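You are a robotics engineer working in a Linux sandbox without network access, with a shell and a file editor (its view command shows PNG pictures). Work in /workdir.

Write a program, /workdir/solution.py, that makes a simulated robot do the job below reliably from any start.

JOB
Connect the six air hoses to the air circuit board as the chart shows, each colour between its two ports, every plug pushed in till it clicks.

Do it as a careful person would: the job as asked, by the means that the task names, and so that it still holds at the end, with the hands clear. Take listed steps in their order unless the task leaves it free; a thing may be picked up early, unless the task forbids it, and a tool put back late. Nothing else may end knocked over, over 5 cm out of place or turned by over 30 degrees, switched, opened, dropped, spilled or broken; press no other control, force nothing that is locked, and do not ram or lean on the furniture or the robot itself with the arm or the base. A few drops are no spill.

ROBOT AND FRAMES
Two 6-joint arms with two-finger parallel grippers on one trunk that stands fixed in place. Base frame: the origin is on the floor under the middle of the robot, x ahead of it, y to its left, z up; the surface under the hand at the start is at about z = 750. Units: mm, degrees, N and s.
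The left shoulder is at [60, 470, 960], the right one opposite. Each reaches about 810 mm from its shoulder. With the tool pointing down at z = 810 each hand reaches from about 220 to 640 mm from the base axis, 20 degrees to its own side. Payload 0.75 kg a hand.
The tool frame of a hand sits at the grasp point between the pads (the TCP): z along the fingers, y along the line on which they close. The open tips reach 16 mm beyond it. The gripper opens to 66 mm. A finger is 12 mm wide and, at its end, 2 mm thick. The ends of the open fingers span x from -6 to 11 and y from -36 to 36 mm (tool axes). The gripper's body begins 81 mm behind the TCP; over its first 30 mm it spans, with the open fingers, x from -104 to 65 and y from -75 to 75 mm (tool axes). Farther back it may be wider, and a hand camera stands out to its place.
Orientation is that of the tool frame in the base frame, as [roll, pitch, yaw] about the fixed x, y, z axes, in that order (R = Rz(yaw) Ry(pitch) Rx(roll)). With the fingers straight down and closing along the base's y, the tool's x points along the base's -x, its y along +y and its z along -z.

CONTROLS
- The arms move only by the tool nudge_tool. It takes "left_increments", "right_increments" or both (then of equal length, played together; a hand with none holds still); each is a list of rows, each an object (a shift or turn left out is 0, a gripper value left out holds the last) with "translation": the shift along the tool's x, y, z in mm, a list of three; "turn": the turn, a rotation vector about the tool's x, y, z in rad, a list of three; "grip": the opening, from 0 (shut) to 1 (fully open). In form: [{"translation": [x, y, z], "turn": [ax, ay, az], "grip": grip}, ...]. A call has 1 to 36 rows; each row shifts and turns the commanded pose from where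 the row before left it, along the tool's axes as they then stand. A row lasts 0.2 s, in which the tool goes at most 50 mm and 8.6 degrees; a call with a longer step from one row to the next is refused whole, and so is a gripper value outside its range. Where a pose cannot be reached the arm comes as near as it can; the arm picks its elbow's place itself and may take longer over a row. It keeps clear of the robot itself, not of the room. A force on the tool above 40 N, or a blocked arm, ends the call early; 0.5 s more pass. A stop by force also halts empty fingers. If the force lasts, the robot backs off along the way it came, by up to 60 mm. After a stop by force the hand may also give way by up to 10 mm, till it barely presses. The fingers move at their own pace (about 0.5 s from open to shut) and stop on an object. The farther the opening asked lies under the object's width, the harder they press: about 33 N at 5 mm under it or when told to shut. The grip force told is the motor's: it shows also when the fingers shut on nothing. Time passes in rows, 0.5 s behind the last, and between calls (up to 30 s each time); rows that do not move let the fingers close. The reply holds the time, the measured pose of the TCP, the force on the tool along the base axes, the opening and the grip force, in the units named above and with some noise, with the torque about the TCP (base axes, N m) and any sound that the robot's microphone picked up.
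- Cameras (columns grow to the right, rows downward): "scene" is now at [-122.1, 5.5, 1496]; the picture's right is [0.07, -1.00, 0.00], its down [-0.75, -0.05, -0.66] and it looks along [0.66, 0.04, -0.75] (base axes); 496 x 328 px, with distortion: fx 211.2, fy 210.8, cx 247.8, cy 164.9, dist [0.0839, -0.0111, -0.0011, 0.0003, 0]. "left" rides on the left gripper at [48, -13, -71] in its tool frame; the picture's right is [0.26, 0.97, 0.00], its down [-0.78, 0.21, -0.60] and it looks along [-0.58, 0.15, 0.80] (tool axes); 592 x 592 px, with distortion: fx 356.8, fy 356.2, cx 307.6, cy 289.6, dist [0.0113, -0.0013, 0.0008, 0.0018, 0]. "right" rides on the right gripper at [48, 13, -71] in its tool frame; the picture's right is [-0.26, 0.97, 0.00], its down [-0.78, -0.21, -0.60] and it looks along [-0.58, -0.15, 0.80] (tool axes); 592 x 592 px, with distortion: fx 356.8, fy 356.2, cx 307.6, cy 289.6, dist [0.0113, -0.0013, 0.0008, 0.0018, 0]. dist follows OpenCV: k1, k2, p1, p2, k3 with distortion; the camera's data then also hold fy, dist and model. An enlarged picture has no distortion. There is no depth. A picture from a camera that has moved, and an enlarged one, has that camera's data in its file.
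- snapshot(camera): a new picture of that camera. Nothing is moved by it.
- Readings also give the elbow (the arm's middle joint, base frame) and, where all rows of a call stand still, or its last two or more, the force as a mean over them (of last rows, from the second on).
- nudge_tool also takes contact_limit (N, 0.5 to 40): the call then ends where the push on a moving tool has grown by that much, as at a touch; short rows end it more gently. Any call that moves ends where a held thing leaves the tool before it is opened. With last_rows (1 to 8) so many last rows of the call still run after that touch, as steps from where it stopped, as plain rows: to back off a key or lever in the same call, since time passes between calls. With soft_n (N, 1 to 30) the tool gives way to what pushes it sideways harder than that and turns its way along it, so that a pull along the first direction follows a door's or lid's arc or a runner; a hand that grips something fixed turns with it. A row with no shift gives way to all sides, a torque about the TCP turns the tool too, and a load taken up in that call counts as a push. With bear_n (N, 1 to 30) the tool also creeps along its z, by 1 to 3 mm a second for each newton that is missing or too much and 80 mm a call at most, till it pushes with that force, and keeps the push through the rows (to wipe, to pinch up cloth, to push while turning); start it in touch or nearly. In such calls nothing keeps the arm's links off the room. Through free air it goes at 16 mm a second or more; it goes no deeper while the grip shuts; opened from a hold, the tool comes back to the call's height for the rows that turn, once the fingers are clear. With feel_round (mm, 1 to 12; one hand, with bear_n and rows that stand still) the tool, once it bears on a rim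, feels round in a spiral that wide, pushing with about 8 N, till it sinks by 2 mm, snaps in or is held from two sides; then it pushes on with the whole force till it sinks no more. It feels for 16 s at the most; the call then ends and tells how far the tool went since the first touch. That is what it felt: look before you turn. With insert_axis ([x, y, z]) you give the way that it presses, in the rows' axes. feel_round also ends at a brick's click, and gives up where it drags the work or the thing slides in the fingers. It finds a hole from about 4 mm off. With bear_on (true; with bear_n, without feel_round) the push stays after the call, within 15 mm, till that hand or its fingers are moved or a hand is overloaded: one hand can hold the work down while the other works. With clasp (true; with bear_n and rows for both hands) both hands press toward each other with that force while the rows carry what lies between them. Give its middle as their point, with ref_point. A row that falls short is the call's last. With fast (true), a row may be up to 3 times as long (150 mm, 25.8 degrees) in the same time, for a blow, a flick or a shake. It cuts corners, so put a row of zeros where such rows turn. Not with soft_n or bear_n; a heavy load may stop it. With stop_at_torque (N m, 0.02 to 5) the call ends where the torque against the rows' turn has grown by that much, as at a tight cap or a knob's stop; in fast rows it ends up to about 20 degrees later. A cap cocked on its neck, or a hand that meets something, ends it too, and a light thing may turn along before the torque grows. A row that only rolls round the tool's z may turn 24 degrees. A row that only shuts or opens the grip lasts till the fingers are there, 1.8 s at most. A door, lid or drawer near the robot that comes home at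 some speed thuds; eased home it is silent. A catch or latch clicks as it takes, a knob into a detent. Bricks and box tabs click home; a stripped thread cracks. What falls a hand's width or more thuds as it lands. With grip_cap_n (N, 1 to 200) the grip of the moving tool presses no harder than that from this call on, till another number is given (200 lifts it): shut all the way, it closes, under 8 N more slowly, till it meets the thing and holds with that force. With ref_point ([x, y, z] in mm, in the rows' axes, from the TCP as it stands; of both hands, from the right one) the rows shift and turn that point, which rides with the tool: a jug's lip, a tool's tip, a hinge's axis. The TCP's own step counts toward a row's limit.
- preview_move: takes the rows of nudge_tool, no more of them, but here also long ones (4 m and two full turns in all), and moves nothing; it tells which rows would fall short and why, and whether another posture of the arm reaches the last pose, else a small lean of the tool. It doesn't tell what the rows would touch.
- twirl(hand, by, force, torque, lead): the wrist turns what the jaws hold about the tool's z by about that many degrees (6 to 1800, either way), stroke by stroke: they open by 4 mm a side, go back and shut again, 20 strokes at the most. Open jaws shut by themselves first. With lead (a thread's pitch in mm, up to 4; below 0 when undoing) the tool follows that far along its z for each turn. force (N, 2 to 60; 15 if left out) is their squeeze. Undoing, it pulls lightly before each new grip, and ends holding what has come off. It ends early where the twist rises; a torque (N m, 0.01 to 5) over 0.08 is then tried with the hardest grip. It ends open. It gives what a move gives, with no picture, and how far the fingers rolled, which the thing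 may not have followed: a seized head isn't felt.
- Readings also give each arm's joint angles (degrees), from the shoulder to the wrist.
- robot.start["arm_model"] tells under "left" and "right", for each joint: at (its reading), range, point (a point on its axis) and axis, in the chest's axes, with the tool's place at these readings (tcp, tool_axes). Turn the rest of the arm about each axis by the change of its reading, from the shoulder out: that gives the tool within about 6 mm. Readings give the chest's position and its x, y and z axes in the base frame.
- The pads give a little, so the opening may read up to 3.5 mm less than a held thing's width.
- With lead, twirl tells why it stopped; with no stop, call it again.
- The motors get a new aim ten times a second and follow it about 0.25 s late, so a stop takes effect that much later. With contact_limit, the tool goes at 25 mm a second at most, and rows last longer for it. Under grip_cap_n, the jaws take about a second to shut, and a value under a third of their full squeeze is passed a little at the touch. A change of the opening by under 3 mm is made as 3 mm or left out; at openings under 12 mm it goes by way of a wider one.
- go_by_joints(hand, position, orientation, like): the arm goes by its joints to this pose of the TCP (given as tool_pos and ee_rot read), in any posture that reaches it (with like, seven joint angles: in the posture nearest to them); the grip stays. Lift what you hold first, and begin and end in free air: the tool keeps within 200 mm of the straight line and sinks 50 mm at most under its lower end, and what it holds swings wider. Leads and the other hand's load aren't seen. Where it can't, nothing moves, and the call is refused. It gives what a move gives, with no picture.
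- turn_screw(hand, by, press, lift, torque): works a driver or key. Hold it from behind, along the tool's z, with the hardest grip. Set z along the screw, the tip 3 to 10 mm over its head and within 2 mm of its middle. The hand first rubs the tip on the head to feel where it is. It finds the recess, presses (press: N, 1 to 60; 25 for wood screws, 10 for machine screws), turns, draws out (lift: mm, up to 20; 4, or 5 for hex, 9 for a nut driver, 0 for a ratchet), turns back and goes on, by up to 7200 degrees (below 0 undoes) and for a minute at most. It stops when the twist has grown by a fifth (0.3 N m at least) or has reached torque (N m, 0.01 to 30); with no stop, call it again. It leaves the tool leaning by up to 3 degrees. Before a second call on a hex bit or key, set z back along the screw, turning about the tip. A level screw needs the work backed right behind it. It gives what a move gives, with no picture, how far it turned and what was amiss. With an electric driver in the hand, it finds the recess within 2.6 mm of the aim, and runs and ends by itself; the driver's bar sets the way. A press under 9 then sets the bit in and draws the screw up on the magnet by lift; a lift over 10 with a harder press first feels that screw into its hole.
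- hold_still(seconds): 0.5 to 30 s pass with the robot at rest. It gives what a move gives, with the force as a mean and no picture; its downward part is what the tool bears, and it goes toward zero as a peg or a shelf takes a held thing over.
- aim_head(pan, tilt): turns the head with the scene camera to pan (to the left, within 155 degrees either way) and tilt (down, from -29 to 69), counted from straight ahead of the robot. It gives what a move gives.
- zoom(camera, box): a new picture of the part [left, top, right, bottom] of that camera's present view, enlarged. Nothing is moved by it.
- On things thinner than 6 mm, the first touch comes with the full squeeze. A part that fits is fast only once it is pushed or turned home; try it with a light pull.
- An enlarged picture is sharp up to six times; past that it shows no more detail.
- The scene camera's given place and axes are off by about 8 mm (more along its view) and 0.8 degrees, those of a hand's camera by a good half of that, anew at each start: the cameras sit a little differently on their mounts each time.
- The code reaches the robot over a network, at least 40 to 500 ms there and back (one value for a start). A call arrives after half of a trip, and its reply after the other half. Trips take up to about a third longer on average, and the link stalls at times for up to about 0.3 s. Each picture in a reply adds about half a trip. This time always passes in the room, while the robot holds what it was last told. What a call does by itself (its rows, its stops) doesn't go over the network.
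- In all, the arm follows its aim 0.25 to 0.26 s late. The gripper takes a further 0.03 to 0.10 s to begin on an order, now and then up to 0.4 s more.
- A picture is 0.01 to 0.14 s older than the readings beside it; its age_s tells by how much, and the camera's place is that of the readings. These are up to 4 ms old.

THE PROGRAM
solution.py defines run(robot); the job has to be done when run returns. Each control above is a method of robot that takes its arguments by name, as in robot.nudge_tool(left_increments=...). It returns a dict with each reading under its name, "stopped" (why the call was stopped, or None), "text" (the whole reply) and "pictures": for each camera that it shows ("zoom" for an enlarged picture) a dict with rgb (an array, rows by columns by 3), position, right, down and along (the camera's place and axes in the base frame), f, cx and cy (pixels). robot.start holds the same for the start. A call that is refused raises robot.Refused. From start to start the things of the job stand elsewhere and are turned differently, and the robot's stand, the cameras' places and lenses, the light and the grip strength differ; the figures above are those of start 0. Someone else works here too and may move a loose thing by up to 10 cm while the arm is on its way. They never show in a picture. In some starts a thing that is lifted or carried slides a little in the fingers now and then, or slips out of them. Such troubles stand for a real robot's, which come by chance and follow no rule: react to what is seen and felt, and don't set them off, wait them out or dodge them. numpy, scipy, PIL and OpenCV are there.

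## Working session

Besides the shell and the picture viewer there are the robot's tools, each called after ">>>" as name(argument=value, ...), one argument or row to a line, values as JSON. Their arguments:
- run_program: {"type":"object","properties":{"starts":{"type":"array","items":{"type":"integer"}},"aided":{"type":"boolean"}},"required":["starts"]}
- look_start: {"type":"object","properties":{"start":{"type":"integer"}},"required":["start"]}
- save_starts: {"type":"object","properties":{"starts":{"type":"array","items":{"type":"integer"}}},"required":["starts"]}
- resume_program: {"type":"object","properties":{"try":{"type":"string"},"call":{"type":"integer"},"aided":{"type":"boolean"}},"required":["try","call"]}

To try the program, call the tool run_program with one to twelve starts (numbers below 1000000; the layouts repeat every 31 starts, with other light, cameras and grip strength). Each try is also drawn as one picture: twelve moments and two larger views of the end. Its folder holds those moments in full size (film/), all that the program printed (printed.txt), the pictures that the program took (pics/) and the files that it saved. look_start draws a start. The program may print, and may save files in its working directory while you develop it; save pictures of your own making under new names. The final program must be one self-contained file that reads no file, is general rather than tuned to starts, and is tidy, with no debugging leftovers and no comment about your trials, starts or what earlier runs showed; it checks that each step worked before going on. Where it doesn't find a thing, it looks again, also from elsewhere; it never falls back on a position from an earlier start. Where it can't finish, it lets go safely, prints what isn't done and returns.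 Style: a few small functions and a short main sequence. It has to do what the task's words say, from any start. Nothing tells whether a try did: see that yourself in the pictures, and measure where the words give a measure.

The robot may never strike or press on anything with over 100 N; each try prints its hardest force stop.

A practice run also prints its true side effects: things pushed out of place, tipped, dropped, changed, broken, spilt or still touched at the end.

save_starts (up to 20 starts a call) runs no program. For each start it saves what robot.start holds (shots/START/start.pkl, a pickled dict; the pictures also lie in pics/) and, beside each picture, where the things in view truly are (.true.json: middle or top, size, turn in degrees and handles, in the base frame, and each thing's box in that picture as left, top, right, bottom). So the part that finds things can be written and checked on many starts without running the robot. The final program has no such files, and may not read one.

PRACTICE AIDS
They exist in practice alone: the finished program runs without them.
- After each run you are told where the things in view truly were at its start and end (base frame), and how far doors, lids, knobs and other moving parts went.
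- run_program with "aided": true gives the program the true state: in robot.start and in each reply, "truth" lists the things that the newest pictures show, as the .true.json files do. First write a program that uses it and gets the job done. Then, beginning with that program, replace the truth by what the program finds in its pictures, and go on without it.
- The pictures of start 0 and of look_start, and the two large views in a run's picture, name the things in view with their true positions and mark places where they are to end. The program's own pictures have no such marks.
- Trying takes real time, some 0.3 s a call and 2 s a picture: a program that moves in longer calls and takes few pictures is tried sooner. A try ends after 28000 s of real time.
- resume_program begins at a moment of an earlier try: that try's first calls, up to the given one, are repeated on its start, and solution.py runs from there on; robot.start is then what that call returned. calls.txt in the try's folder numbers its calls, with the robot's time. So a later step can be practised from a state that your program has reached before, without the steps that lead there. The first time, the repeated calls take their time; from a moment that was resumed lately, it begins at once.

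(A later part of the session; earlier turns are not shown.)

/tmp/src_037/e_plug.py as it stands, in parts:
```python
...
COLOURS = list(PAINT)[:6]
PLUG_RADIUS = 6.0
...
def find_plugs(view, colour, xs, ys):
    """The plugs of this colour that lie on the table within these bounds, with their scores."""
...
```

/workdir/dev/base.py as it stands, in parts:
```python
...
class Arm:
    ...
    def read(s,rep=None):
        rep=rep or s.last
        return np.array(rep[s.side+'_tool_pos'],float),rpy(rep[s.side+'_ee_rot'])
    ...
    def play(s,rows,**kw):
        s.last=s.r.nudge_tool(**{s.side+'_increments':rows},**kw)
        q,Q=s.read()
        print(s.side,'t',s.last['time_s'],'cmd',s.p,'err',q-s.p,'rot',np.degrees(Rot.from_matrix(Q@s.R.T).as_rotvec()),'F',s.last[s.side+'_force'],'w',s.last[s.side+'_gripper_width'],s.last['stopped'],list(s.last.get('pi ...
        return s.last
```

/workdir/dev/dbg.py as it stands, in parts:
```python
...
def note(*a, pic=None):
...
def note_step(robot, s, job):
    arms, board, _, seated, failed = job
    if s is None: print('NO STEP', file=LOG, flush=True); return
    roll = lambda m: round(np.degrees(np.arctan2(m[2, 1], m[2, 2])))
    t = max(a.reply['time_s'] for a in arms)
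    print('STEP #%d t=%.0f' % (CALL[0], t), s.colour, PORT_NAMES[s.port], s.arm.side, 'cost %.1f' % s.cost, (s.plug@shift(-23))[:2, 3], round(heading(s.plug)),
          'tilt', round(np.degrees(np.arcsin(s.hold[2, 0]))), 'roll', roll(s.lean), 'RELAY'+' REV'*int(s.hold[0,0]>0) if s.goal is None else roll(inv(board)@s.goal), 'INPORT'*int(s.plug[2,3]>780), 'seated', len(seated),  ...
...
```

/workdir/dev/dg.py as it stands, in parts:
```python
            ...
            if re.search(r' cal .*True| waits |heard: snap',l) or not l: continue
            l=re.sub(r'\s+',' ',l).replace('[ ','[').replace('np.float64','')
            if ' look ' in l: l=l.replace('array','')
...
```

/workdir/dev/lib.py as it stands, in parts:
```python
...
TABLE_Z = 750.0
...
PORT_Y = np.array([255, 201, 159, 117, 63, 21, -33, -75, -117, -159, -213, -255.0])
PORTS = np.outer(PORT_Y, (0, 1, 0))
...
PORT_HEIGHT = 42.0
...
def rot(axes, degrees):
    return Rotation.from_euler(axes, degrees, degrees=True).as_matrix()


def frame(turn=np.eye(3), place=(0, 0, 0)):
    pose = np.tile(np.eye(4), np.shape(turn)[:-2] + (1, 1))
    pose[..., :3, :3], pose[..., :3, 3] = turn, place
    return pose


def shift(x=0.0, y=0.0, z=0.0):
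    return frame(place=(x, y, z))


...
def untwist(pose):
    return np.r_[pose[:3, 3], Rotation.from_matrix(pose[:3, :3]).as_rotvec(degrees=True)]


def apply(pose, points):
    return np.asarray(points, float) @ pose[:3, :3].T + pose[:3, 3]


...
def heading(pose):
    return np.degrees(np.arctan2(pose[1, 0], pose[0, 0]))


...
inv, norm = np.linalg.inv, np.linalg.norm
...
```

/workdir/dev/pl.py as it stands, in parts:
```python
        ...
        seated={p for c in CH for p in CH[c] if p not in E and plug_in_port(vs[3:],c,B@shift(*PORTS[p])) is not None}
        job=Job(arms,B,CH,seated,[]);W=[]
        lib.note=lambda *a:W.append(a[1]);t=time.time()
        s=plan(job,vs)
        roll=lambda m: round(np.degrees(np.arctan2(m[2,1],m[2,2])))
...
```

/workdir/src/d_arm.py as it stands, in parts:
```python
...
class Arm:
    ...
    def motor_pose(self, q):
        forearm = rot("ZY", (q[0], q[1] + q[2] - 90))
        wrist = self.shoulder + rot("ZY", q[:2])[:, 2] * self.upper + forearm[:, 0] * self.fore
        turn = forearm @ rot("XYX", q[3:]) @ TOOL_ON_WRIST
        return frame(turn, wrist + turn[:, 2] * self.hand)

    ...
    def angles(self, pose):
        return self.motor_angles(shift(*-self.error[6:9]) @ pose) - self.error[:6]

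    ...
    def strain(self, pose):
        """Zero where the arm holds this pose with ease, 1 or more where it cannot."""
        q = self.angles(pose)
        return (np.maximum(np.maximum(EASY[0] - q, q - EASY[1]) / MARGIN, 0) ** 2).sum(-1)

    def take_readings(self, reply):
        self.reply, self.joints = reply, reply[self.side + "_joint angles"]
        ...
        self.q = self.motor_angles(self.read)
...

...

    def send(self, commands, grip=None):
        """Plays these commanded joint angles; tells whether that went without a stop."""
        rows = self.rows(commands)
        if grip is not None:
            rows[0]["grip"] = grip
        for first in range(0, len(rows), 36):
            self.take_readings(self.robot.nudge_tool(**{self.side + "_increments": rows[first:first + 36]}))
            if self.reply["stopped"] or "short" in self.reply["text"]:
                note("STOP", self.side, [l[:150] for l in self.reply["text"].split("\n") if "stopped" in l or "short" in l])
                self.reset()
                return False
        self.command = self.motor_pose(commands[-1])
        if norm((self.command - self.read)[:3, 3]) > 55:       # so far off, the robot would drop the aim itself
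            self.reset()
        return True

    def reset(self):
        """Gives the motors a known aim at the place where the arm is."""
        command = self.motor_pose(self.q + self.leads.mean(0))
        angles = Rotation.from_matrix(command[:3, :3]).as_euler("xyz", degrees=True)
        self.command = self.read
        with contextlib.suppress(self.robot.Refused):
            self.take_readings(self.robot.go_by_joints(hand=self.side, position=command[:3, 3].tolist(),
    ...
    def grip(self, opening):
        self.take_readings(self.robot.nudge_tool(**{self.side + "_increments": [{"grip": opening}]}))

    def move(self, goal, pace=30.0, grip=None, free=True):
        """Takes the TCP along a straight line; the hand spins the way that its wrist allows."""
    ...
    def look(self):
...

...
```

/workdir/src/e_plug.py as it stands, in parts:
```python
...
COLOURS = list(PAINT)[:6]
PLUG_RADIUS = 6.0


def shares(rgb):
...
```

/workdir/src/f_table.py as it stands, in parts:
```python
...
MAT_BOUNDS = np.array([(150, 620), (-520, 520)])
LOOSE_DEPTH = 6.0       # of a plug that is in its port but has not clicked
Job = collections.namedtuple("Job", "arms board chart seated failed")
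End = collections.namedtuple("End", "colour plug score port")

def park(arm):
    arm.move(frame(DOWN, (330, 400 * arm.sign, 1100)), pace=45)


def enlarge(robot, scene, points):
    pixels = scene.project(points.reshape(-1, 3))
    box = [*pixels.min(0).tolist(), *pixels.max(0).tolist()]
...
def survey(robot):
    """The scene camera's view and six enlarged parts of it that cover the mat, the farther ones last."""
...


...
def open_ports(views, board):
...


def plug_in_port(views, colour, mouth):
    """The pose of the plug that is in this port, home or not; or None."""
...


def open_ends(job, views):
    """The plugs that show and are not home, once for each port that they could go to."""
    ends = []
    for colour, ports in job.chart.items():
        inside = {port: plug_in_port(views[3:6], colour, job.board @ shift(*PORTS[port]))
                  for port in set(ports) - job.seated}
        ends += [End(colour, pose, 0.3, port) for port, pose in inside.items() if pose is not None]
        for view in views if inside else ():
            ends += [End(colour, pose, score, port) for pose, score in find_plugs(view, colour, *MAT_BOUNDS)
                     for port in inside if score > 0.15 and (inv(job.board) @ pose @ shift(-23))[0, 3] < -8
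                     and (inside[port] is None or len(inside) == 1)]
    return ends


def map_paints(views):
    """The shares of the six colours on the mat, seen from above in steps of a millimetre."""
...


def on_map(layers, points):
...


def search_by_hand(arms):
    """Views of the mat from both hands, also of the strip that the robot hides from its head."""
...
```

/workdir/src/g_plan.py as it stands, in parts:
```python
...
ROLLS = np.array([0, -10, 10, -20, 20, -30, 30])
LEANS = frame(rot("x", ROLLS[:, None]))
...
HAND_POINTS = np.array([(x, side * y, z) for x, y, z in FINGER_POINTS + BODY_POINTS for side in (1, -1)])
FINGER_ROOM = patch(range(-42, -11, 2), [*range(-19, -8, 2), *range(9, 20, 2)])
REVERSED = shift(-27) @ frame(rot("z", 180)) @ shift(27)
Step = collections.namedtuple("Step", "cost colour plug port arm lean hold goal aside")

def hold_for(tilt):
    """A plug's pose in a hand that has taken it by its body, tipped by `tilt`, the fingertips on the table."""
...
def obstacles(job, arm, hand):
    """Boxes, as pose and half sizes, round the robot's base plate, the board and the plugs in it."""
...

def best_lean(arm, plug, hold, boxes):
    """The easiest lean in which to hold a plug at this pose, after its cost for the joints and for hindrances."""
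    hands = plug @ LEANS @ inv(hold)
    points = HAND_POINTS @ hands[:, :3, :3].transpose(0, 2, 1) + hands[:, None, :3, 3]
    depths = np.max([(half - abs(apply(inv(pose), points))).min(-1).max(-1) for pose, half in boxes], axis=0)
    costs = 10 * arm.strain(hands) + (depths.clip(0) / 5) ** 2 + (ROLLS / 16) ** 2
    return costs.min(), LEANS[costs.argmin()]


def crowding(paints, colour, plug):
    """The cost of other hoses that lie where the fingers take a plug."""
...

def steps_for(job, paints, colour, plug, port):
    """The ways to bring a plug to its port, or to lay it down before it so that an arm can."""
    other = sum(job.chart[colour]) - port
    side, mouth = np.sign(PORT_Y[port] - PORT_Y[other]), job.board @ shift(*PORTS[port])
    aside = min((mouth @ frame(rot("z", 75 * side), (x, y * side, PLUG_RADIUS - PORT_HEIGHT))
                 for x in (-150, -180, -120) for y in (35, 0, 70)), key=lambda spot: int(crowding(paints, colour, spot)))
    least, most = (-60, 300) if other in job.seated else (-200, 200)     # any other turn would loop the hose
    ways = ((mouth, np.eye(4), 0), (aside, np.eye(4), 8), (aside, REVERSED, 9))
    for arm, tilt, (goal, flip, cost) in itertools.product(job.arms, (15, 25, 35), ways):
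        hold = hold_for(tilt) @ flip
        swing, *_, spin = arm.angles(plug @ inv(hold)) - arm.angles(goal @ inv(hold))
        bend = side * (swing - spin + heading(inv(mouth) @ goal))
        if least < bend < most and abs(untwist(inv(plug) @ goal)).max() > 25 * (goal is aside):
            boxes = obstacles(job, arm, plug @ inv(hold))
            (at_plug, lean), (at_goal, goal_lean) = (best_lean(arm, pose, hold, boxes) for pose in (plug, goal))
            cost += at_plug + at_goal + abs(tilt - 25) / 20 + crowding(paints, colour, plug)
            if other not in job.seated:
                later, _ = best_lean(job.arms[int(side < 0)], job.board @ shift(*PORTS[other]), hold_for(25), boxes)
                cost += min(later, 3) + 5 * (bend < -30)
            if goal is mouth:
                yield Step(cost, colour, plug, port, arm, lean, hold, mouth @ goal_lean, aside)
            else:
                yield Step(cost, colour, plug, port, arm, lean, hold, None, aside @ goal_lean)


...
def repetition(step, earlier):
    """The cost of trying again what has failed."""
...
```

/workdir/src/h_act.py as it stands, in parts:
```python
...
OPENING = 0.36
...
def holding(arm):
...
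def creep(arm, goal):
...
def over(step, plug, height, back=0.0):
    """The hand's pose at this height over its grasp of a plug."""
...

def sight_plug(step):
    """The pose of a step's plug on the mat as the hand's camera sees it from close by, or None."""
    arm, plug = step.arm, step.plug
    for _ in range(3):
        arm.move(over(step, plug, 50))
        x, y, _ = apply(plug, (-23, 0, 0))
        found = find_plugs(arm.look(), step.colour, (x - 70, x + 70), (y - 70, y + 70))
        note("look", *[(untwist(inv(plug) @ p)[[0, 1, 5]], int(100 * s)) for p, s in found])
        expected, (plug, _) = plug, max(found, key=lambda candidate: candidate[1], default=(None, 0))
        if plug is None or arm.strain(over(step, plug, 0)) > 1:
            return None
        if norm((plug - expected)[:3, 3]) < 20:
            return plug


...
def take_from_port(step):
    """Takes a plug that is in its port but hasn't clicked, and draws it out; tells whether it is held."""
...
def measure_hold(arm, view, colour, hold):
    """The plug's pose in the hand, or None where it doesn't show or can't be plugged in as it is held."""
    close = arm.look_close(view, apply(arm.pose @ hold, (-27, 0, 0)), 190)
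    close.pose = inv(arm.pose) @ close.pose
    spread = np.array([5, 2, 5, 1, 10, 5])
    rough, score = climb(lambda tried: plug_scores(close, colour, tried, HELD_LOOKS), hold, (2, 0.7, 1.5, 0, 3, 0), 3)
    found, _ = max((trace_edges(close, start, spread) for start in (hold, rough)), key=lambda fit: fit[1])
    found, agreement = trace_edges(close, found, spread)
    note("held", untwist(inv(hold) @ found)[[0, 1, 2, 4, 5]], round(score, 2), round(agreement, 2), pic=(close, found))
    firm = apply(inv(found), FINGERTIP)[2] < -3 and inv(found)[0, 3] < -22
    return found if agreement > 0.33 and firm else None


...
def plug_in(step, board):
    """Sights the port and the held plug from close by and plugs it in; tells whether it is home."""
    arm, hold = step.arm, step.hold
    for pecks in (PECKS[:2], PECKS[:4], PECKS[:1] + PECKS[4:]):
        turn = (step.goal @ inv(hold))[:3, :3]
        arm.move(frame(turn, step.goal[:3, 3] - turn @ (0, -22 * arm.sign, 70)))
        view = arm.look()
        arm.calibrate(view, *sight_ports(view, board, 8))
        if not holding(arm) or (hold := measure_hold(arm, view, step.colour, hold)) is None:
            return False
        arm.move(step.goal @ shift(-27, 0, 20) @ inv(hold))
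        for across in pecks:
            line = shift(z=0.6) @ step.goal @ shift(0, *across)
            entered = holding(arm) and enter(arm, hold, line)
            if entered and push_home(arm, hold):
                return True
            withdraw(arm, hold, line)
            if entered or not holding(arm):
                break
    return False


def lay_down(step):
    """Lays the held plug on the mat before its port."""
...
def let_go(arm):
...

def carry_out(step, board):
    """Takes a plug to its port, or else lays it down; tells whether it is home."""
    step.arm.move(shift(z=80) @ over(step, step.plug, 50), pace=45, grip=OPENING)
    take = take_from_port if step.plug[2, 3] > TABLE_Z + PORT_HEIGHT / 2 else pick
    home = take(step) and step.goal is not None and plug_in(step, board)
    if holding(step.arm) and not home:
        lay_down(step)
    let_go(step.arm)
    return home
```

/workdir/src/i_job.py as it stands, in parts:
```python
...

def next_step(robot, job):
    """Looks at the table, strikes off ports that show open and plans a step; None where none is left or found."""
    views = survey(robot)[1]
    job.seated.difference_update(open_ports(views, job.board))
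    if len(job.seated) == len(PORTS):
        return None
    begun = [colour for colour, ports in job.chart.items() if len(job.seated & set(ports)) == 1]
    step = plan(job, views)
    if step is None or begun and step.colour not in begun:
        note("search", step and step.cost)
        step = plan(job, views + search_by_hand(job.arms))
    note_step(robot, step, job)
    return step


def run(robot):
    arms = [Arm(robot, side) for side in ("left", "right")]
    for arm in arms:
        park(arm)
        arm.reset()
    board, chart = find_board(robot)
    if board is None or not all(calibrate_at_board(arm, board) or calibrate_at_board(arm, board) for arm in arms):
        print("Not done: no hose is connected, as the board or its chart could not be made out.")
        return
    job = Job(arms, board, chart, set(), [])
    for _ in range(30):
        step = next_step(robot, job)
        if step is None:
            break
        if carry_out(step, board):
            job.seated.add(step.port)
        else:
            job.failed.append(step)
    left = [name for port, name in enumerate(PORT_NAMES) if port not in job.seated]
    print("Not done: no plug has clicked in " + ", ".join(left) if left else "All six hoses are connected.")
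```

View /workdir/v/m.png

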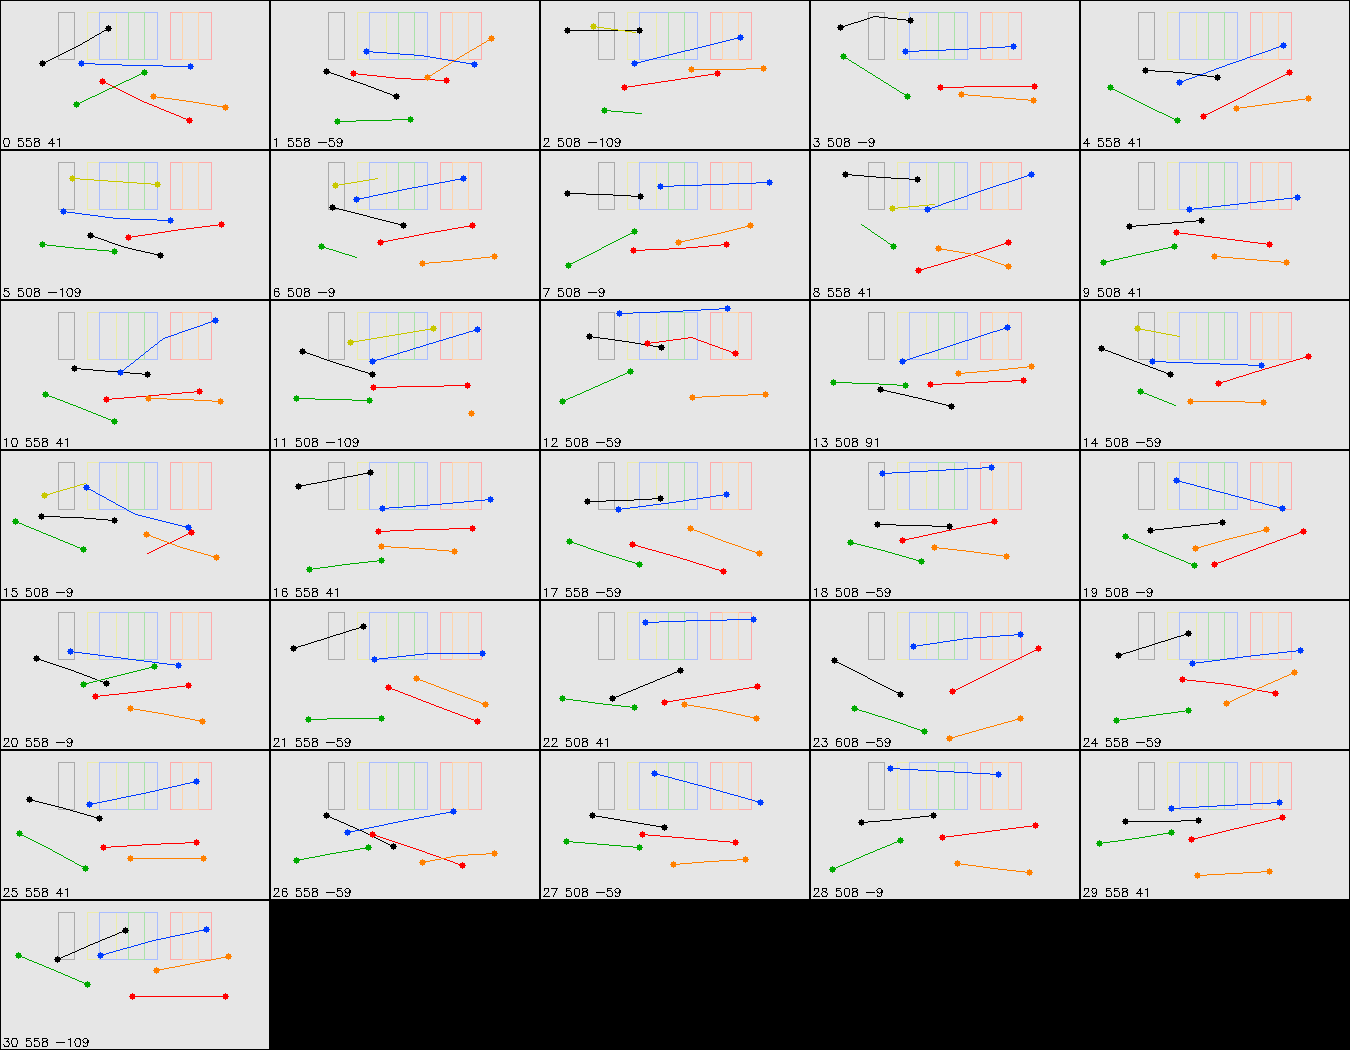

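```bash
cd /workdir && cp -r src /tmp/src_038 && cat > dev/ed.py <<'E'
def sub(f,a,b):
    f='/workdir/src/'+f if '/' not in f else f
    s=open(f).read(); assert s.count(a)==1,(f,a,s.count(a)); open(f,'w').write(s.replace(a,b))
def fn(f,name,new):
    """replace a top-level function"""
    import re
    f='/workdir/src/'+f; s=open(f).read()
    m=re.search(r'^def %s\(.*?(?=^\S|\Z)'%name,s[:],re.S|re.M) 
    i=s.index('def %s('%name); j=re.search(r'\n\n\n|\Z',s[i:]).start()+i
    open(f,'w').write((s[:i]+new.strip('\n')+s[j:]).rstrip('\n')+'\n')
E
cd dev && python3 - <<'E'
from ed import *
sub('d_arm.py','''    def send(self, commands, grip=None):
        """Plays these commanded joint angles; tells whether that went without a stop."""
        rows = self.rows(commands)
        if grip is not None:
            rows[0]["grip"] = grip
        for first''','''    def play(self, rows):
        """Tells whether these rows went without a stop."""
        for first''')
sub('d_arm.py','''                return False
        self.command = self.motor_pose(commands[-1])
''','''                return False
        return True

    def send(self, commands, grip=None):
        """Plays these commanded joint angles; tells whether that went without a stop."""
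        rows = self.rows(commands)
        if grip is not None:
            rows[0]["grip"] = grip
        if not self.play(rows):
            return False
        self.command = self.motor_pose(commands[-1])
''')
sub('d_arm.py','''        self.take_readings(self.robot.nudge_tool(**{self.side + "_increments": [{"grip": opening}]}))
''','''        """Opens or shuts the fingers, again where a stop has halted them."""
        return any(self.play([{"grip": opening}]) for _ in range(3))
''')
sub('f_table.py','''pace=45)


def enlarge''','''pace=45)
    arm.reset()


def enlarge''')
sub('f_table.py','"arms board chart seated failed"','"arms board chart seated failed close_views"')
fn('f_table.py','open_ends','''
def loose_plugs(views, colour, board):
    """The plugs of this colour that lie before the board, each as the view that shows it best has it."""
    found = sorted((plug for view in views for plug in find_plugs(view, colour, *MAT_BOUNDS)), key=lambda plug: -plug[1])
    bodies = [apply(inv(board) @ pose, BODY) for pose, _ in found]
    return [(pose, score) for rank, ((pose, score), body) in enumerate(zip(found, bodies))
            if score > 0.15 and body[0] < -8 and all(norm(body - better) > 20 for better in bodies[:rank])]


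def open_ends(job, views):
    """The plugs that show and are not home, once for each port that they could go to."""
    ends = []
    for colour, ports in job.chart.items():
        inside = {port: plug_in_port(views[3:6], colour, job.board @ shift(*PORTS[port]))
                  for port in set(ports) - job.seated}
        ends += [End(colour, pose, 0.3, port) for port, pose in inside.items() if pose is not None]
        ends += [End(colour, pose, score, port) for pose, score in (loose_plugs(views, colour, job.board) if inside else ())
                 for port in inside if inside[port] is None or len(inside) == 1]
    return ends
''')
sub('e_plug.py','PLUG_RADIUS = 6.0\n','PLUG_RADIUS = 6.0\nBODY = (-28, 0, 0)\n')
sub('g_plan.py','"cost colour plug port arm lean hold goal aside"','"cost colour plug port arm lean hold via goal aside"')
sub('g_plan.py','REVERSED = shift','BACK = 20.0     # how far behind a plug\'s body the fingers come down and go up\nREVERSED = shift')
fn('g_plan.py','best_lean','''
def best_lean(arm, plug, hold, boxes, offsets=np.eye(4)):
    """The easiest lean in which to hold a plug at this pose, after its cost for the joints and for hindrances."""
    hands = plug @ LEANS[:, None] @ offsets @ inv(hold)
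    points = HAND_POINTS @ hands[..., :3, :3].swapaxes(-1, -2) + hands[..., None, :3, 3]
    depths = np.max([(half - abs(apply(inv(pose), points))).min(-1).max((1, 2)) for pose, half in boxes], axis=0)
    costs = 10 * arm.strain(hands[:, 0]) + (depths.clip(0) / 5) ** 2 + (ROLLS / 16) ** 2
    return costs.min(), LEANS[costs.argmin()]
''')
fn('g_plan.py','steps_for','''
def free_spot(paints, colour, mouth, side, distances):
    """The least crowded of some places before a port where a plug can be laid down."""
    spots = [mouth @ frame(rot("z", 75 * side), (-distance, y * side, PLUG_RADIUS - PORT_HEIGHT))
             for distance in distances for y in (20, -15, 55)]
    return min(spots, key=lambda spot: int(crowding(paints, colour, spot)))


def steps_for(job, paints, colour, plug, port):
    """The ways to bring a plug to its port, or to lay it down before it so that an arm can."""
    other = sum(job.chart[colour]) - port
    side, mouth = np.sign(PORT_Y[port] - PORT_Y[other]), job.board @ shift(*PORTS[port])
    first = other not in job.seated
    aside = free_spot(paints, colour, mouth, side, (200, 225, 250) if first else (175, 150))
    # A first end goes sideways before it goes forward, so that the other end keeps clear of the loops.
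    via = mouth @ shift(np.clip((inv(mouth) @ plug)[0, 3], -240, -70), 40 * side, 40) if first else None
    least, most = (-200, 200) if first else (-60, 300)       # any other turn would put a loop in the hose
    ways = ((mouth, np.eye(4), 0), (aside, np.eye(4), 8), (aside, REVERSED, 9))
    for arm, tilt, (goal, flip, cost) in itertools.product(job.arms, (15, 25, 35), ways):
        hold = hold_for(tilt) @ flip
        swing, *_, spin = arm.angles(plug @ inv(hold)) - arm.angles(goal @ inv(hold))
        bend = side * (swing - spin + heading(inv(mouth) @ goal))
        if least < bend < most and abs(untwist(inv(plug) @ goal)).max() > 25 * (goal is aside):
            boxes = obstacles(job, arm, plug @ inv(hold))
            at_plug, lean = best_lean(arm, plug, hold, boxes, np.array([np.eye(4), shift(-BACK, 0, 17)]))
            at_goal, goal_lean = best_lean(arm, goal, hold, boxes)
            cost += at_plug + at_goal + abs(tilt - 25) / 20 + crowding(paints, colour, plug)
            if first:
                later, _ = best_lean(job.arms[int(side < 0)], job.board @ shift(*PORTS[other]), hold_for(25), boxes)
                cost += min(later, 3) + 5 * (bend < -30)
            if goal is mouth:
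                yield Step(cost, colour, plug, port, arm, lean, hold, via, mouth @ goal_lean, aside)
            else:
                yield Step(cost, colour, plug, port, arm, lean, hold, None, None, aside @ goal_lean)
''')
fn('g_plan.py','waiting','''
def in_the_way(job, end, colour):
    """Whether a plug lies where the loop of another hose is to hang."""
    x, y, _ = apply(inv(job.board) @ end.plug, BODY)
    low, high = sorted(PORT_Y[job.chart[colour]])
    return end.colour != colour and x > -160 and low - 25 < y < high + 25


def waiting(job, paints, ends, end):
    """How long a plug can wait: hoses are finished one by one, from the board outward and from the top down."""
    counts = {colour: len(job.seated & set(ports)) for colour, ports in job.chart.items()}
    blocked = any(in_the_way(job, other, end.colour) for other in ends)
    blocking = max((1, 8, 0)[count] * in_the_way(job, end, colour) for colour, count in counts.items())
    if counts[end.colour]:
        return 35 * blocked
    bodies = np.array([apply(other.plug, BODY) for other in ends if other.colour == end.colour])
    shown = paints[..., [counts[colour] > 0 or colour == end.colour for colour in COLOURS]].sum(-1) > 0.3
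    covered = len(set(on_map(cv2.connectedComponents(np.uint8(shown))[1], bodies))) > 1
    gap = -apply(inv(job.board), bodies)[:, 0].max()
    return 15 + min(gap / 10, 17) + 15 * covered + 8 * blocked - 3 * blocking
''')
fn('g_plan.py','plan','''
def plan(job, paints, ends):
    """The best next step for these plugs, if there is one."""
    rated = []
    for end in ends:
        wait = waiting(job, paints, ends, end) - 3 * end.score
        rated += [(step.cost + wait + sum(repetition(step, earlier) for earlier in job.failed), step)
                  for step in steps_for(job, paints, end.colour, end.plug, end.port) if step.cost < 40]
    note("waits", {e.colour + str(round(e.plug[1, 3])): round(waiting(job, paints, ends, e)) for e in ends})
    return min(rated, key=lambda pair: pair[0], default=(0, None))[1]
''')
fn('h_act.py','sight_plug','''
def sight_plug(step, close_views):
    """The pose of a step's plug as the hand's camera sees it from close by; None where it isn't as planned."""
    step.arm.move(over(step, step.plug, 50))
    close_views.append(step.arm.look())
    x, y, _ = apply(step.plug, BODY)
    found = find_plugs(close_views[-1], step.colour, (x - 45, x + 45), (y - 45, y + 45))
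    note("look", *[(untwist(inv(step.plug) @ p)[[0, 1, 5]], int(100 * s)) for p, s in found])
    plug, _ = max(found, key=lambda candidate: candidate[1], default=(None, 0))
    if plug is not None and abs(untwist(inv(step.plug) @ plug)).max() < 25:
        close_views.clear()
        return plug
''')
fn('h_act.py','pick','''
def pick(step, plug):
    """Takes a plug from the mat; the fingers come down shut, so that no hose gets between them."""
    arm, plug = step.arm, plug @ shift(-2)
    arm.move(over(step, plug, 45, BACK), grip=0)
    reached = all(creep(arm, over(step, plug, *place)) for place in ((28, BACK), (18, BACK), (17, 0)))
    if not (arm.grip(OPENING) and reached and creep(arm, over(step, plug, 12))):
        return False
    for height in range(6, -15, -4):
        arm.move(over(step, plug, height), pace=3, free=False)
        if (arm.pose - over(step, plug, height))[2, 3] > max(3, height + 5):
            break
    note("down", height, (inv(over(step, plug, 0) @ step.hold) @ arm.pose @ step.hold)[:3, 3], arm.reply[arm.side + "_force"])
    arm.move(shift(z=-1) @ arm.pose, free=False)
    arm.grip(0)
    note("width", arm.width)
    for place in ((14, 0), (20, BACK), (75, BACK)) if holding(arm) else ():
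        arm.move(over(step, plug, *place), pace=15)
    return holding(arm)
''')
sub('h_act.py','hold, (2, 0.7, 1.5, 0, 3, 0), 3)','hold, (2, 0.7, 1.5, 0, 7, 0), 4)')
sub('h_act.py','''    arm, hold = step.arm, step.hold
    for pecks''','''    arm, hold = step.arm, step.hold
    if step.via is not None:
        arm.move(step.via @ inv(hold))
    for pecks''')
fn('h_act.py','carry_out','''
def carry_out(job, step):
    """Takes a plug to its port, or else lays it down; tells whether it is home."""
    step.arm.move(shift(z=80) @ over(step, step.plug, 50), pace=45, grip=OPENING)
    if step.plug[2, 3] > TABLE_Z + PORT_HEIGHT / 2:
        held = take_from_port(step)
    else:
        held = (plug := sight_plug(step, job.close_views)) is not None and pick(step, plug)
    home = held and step.goal is not None and plug_in(step, job.board)
    if holding(step.arm) and not home:
        lay_down(step)
    let_go(step.arm)
    return home
''')
fn('i_job.py','next_step','''
def next_step(robot, job):
    """Looks at the table, strikes off ports that show open and plans a step; None where none is left or found."""
    views = survey(robot)[1]
    job.seated.difference_update(open_ports(views, job.board))
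    if len(job.seated) == len(PORTS):
        return None
    paints, ends = map_paints(views), open_ends(job, views + job.close_views)
    begun = {colour for colour, ports in job.chart.items() if len(job.seated & set(ports)) == 1}
    step = plan(job, paints, ends)
    if step is None or begun - {end.colour for end in ends}:
        note("search", step and step.cost)
        step = plan(job, paints, open_ends(job, views + search_by_hand(job.arms)))
    note_step(robot, step, job)
    return step
''')
sub('i_job.py','''        park(arm)
        arm.reset()
''','''        park(arm)
''')
sub('i_job.py','set(), [])','set(), [], [])')
sub('i_job.py','carry_out(step, board)','carry_out(job, step)')
sub('/workdir/dev/dbg.py','arms, board, _, seated, failed = job','arms, board, _, seated, failed, _ = job')
sub('/workdir/dev/pl.py','seated,[])','seated,[],[])')
sub('/workdir/dev/pl.py','s=plan(job,vs)','s=plan(job,map_paints(vs),open_ends(job,vs))')
E
cd ..; dev/mk.sh dev/dbg.py; python3 dev/pl.py 038_start0:33 038_start0:210 038_start8:33 038_start8:80 038_start12:33 038_start28:33 038_start2{7,8}:90 038_start10:33 038_start15:33 2>&1 | sed 's/array//;s/np.float64//g' | cut -c1-330
```

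```text
038_start0 32 8.9s 0 ('black', '1', 'left', 3.1, ([516. , 128.5, 756. ]), -60, 0, 0) {'black109': 25, 'black371': 28, 'yellow-50': 42, 'yellow280': 42, 'blue-171': 35, 'blue241': 35, 'green-13': 47, 'green256': 47, 'red-166': 40, 'red170': 40, 'orange-289': 40, 'orange-1': 40}
038_start0 203 6.1s 3 ('blue', '3', 'left', 4.1, ([413.9, 218.4, 756. ]), 84, 0, 0) {'yellow257': 35, 'blue-171': 27, 'blue241': 6, 'green-13': 32, 'green256': 32, 'red-166': 40, 'red169': 40, 'orange-289': 40, 'orange-1': 40}
038_start8 32 9.1s 0 ('black', '1', 'left', 3.4, ([515.3, 126.9, 756. ]), -90, 10, 0) {'black104': 16, 'black392': 19, 'yellow-95': 46, 'yellow234': 49, 'blue-277': 27, 'blue118': 24, 'green190': 27, 'green439': 27, 'red-198': 55, 'red150': 55, 'orange-197': 32, 'orange82': 32}
038_start8 61 9.4s 0 ('black', '1', 'left', 3.0, ([492.5,  97.2, 756. ]), -32, 0, 0) {'black85': 20, 'black328': 23, 'yellow-95': 46, 'yellow234': 49, 'blue-277': 27, 'blue118': 24, 'green190': 27, 'green439': 27, 'red-198': 55, 'red150': 55, 'orange-197': 32, 'orange82': 32}
038_start12 32 8.3s 0 ('blue', 'P', 'right', 3.9, ([ 497.6, -245.6,  756. ]), -84, 0, 0) {'black-47': 47, 'black235': 50, 'yellow-170': 45, 'yellow154': 45, 'blue-269': 24, 'blue136': 24, 'green57': 32, 'green324': 32, 'red-292': 51, 'red42': 48, 'orange-107': 40, 'orange-396': 40}
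038_start28 32 8.6s 0 ('blue', 'P', 'right', 4.4, ([ 458. , -180.5,  756. ]), -93, 10, 0) {'black13': 35, 'black298': 38, 'yellow-10': 28, 'yellow314': 31, 'blue-203': 22, 'blue201': 22, 'green123': 40, 'red-325': 40, 'red28': 40, 'orange-20': 40}
038_start27 79 8.5s 1 ('blue', '3', 'right', 6.5, ([486.7,   3.2, 756. ]), 74, 0, 20) {'black-51': 30, 'black231': 30, 'yellow-104': 35, 'blue-370': 23, 'blue25': 2, 'green32': 40, 'green316': 40, 'red-289': 40, 'red66': 40, 'orange-322': 32, 'orange-35': 32}
038_start28 86 8.0s 1 ('black', '1', 'left', 3.0, ([341.5,  35.6, 756. ]), -83, 0, 0) {'black13': 6, 'black298': 30, 'yellow-10': 22, 'yellow314': 46, 'blue188': 35, 'green123': 40, 'red-325': 32, 'red28': 32, 'orange-20': 32}
038_start10 32 9.2s 0 ('blue', 'P', 'right', 5.1, ([ 525.3, -226.8,  756. ]), -77, 10, 10) {'black-23': 39, 'black263': 39, 'yellow-36': 37, 'yellow291': 37, 'blue105': 25, 'blue-249': 22, 'green89': 40, 'green361': 40, 'red-198': 40, 'red159': 40, 'orange-269': 32, 'orange19': 32}
038_start15 32 7.9s 0 ('black', 'G', 'left', 0.0, ([369.4, 299.4, 756. ]), 86, 0, 0) {'black32': 31, 'black322': 31, 'yellow-10': 38, 'yellow311': 41, 'blue167': 28, 'blue-218': 31, 'green136': 40, 'green409': 40, 'red-226': 32, 'orange-313': 47, 'orange-34': 47}
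```

```bash
cd /workdir && ls && wc -l src/*.py solution.py && cat dev/mk.sh && cat dev/dbg.py
```

```text
__pycache__
dev
pics
runs
shots
solution.py
src
start0
v
    71 src/a_geom.py
    64 src/b_view.py
    78 src/c_board.py
   202 src/d_arm.py
   126 src/e_plug.py
   134 src/f_table.py
   119 src/g_plan.py
   177 src/h_act.py
    39 src/i_job.py
  1081 solution.py
  2091 total
#!/bin/bash
# mk.sh [experiment]: build solution.py from src (and an experiment that overrides run)
cd /workdir; cat src/*.py > solution.py; cp solution.py dev/lib.py
for f in "$@"; do cat $f >> solution.py; done
python3 -m py_compile solution.py


# ---- development aids
import pickle, time
np.set_printoptions(precision=1, suppress=True, linewidth=200)
LOG = open('notes.txt', 'w')
COUNT, CALL = [0], [0]
def note(*a, pic=None):
    print('  #%d' % CALL[0], *a, file=LOG, flush=True)
    if pic:
        v, pose = pic; COUNT[0] += 1
        im = np.clip(v.rgb*v.mat-6, 0, 255).astype('u1')[..., ::-1].copy()
        pickle.dump((im, v.mat, v.pose, v.focal, v.centre, pose), open('held%02d.pkl' % COUNT[0], 'wb'))
        for x in v.project(apply(facing(pose, v), np.vstack([plug_outline()[0], arcs(-1, 2.7, 0, 180, 12)]))):
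            cv2.circle(im, tuple(int(u*4) for u in x), 8, (255, 0, 255), -1, shift=2)
        cv2.imwrite('held%02d.jpg' % COUNT[0], im[::-1, ::-1])
def note_step(robot, s, job):
    arms, board, _, seated, failed, _ = job
    if s is None: print('NO STEP', file=LOG, flush=True); return
    roll = lambda m: round(np.degrees(np.arctan2(m[2, 1], m[2, 2])))
    t = max(a.reply['time_s'] for a in arms)
    print('STEP #%d t=%.0f' % (CALL[0], t), s.colour, PORT_NAMES[s.port], s.arm.side, 'cost %.1f' % s.cost, (s.plug@shift(-23))[:2, 3], round(heading(s.plug)),
          'tilt', round(np.degrees(np.arcsin(s.hold[2, 0]))), 'roll', roll(s.lean), 'RELAY'+' REV'*int(s.hold[0,0]>0) if s.goal is None else roll(inv(board)@s.goal), 'INPORT'*int(s.plug[2,3]>780), 'seated', len(seated), 'failed', len(failed), file=LOG, flush=True)
import glob, json, os
RESUME = None
class Spy:
    """Logs all calls; with RESUME = (run, call) the first calls are answered from that run's log."""
    def __init__(self, robot):
        self.robot, self.Refused, self.start, self.n, self.old = robot, robot.Refused, robot.start, 0, []
        self.file = open('spy.pkl', 'wb')
        if RESUME:
            self.old = load_spy(RESUME[0])[:RESUME[1] + 1]; self.start = self.restore(self.old[0][2])
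        self.record('start', {}, self.start)
    def restore(self, r):
        return dict(r, pictures={k: dict(p, rgb=cv2.imdecode(p['rgb'], 1)) for k, p in r.get('pictures', {}).items()})
    def record(self, name, kw, r):
        if r is not None:
            r = dict(r, pictures={k: dict(p, rgb=cv2.imencode('.png', p['rgb'], [cv2.IMWRITE_PNG_COMPRESSION, 1])[1]) for k, p in r.get('pictures', {}).items()})
        pickle.dump((name, kw, r), self.file); self.file.flush()
    def __getattr__(self, name):
        def call(**kw):
            self.n += 1; CALL[0] = self.n
            if self.n < len(self.old):
                assert self.old[self.n][0] == name, (self.n, name, self.old[self.n][0])
                pickle.dump(self.old[self.n], self.file)
                if self.old[self.n][2] is None: raise self.Refused('old')
                return self.restore(self.old[self.n][2])
            try: r = getattr(self.robot, name)(**kw)
            except self.Refused as e:
                self.record(name, kw, None); note('REFUSED', name, str(e)[:200]); raise
            self.record(name, kw, r)
            for l in r['text'].split('\n'):
                if l.startswith('heard'): note(l)
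            return r
        return call
def load_spy(run):
    out = []
    with open(glob.glob('/workdir/runs/%03d_*/spy.pkl' % run)[0], 'rb') as f:
        while True:
            try: out.append(pickle.load(f))
            except EOFError: return out
main = run
def run(robot): main(Spy(robot))
_follow = Arm.follow
FOLLOW = open('follow.pkl', 'wb')
def follow(self, path, grip=None, free=True, extra=0.0):
    q0, leads = self.q, self.leads.copy()
    r = _follow(self, path, grip, free, extra)
    pickle.dump((CALL[0], self.side, q0, np.array(path), leads, free, extra, self.motor_angles(self.command), self.q, r), FOLLOW); FOLLOW.flush()
    return r
Arm.follow = follow
```

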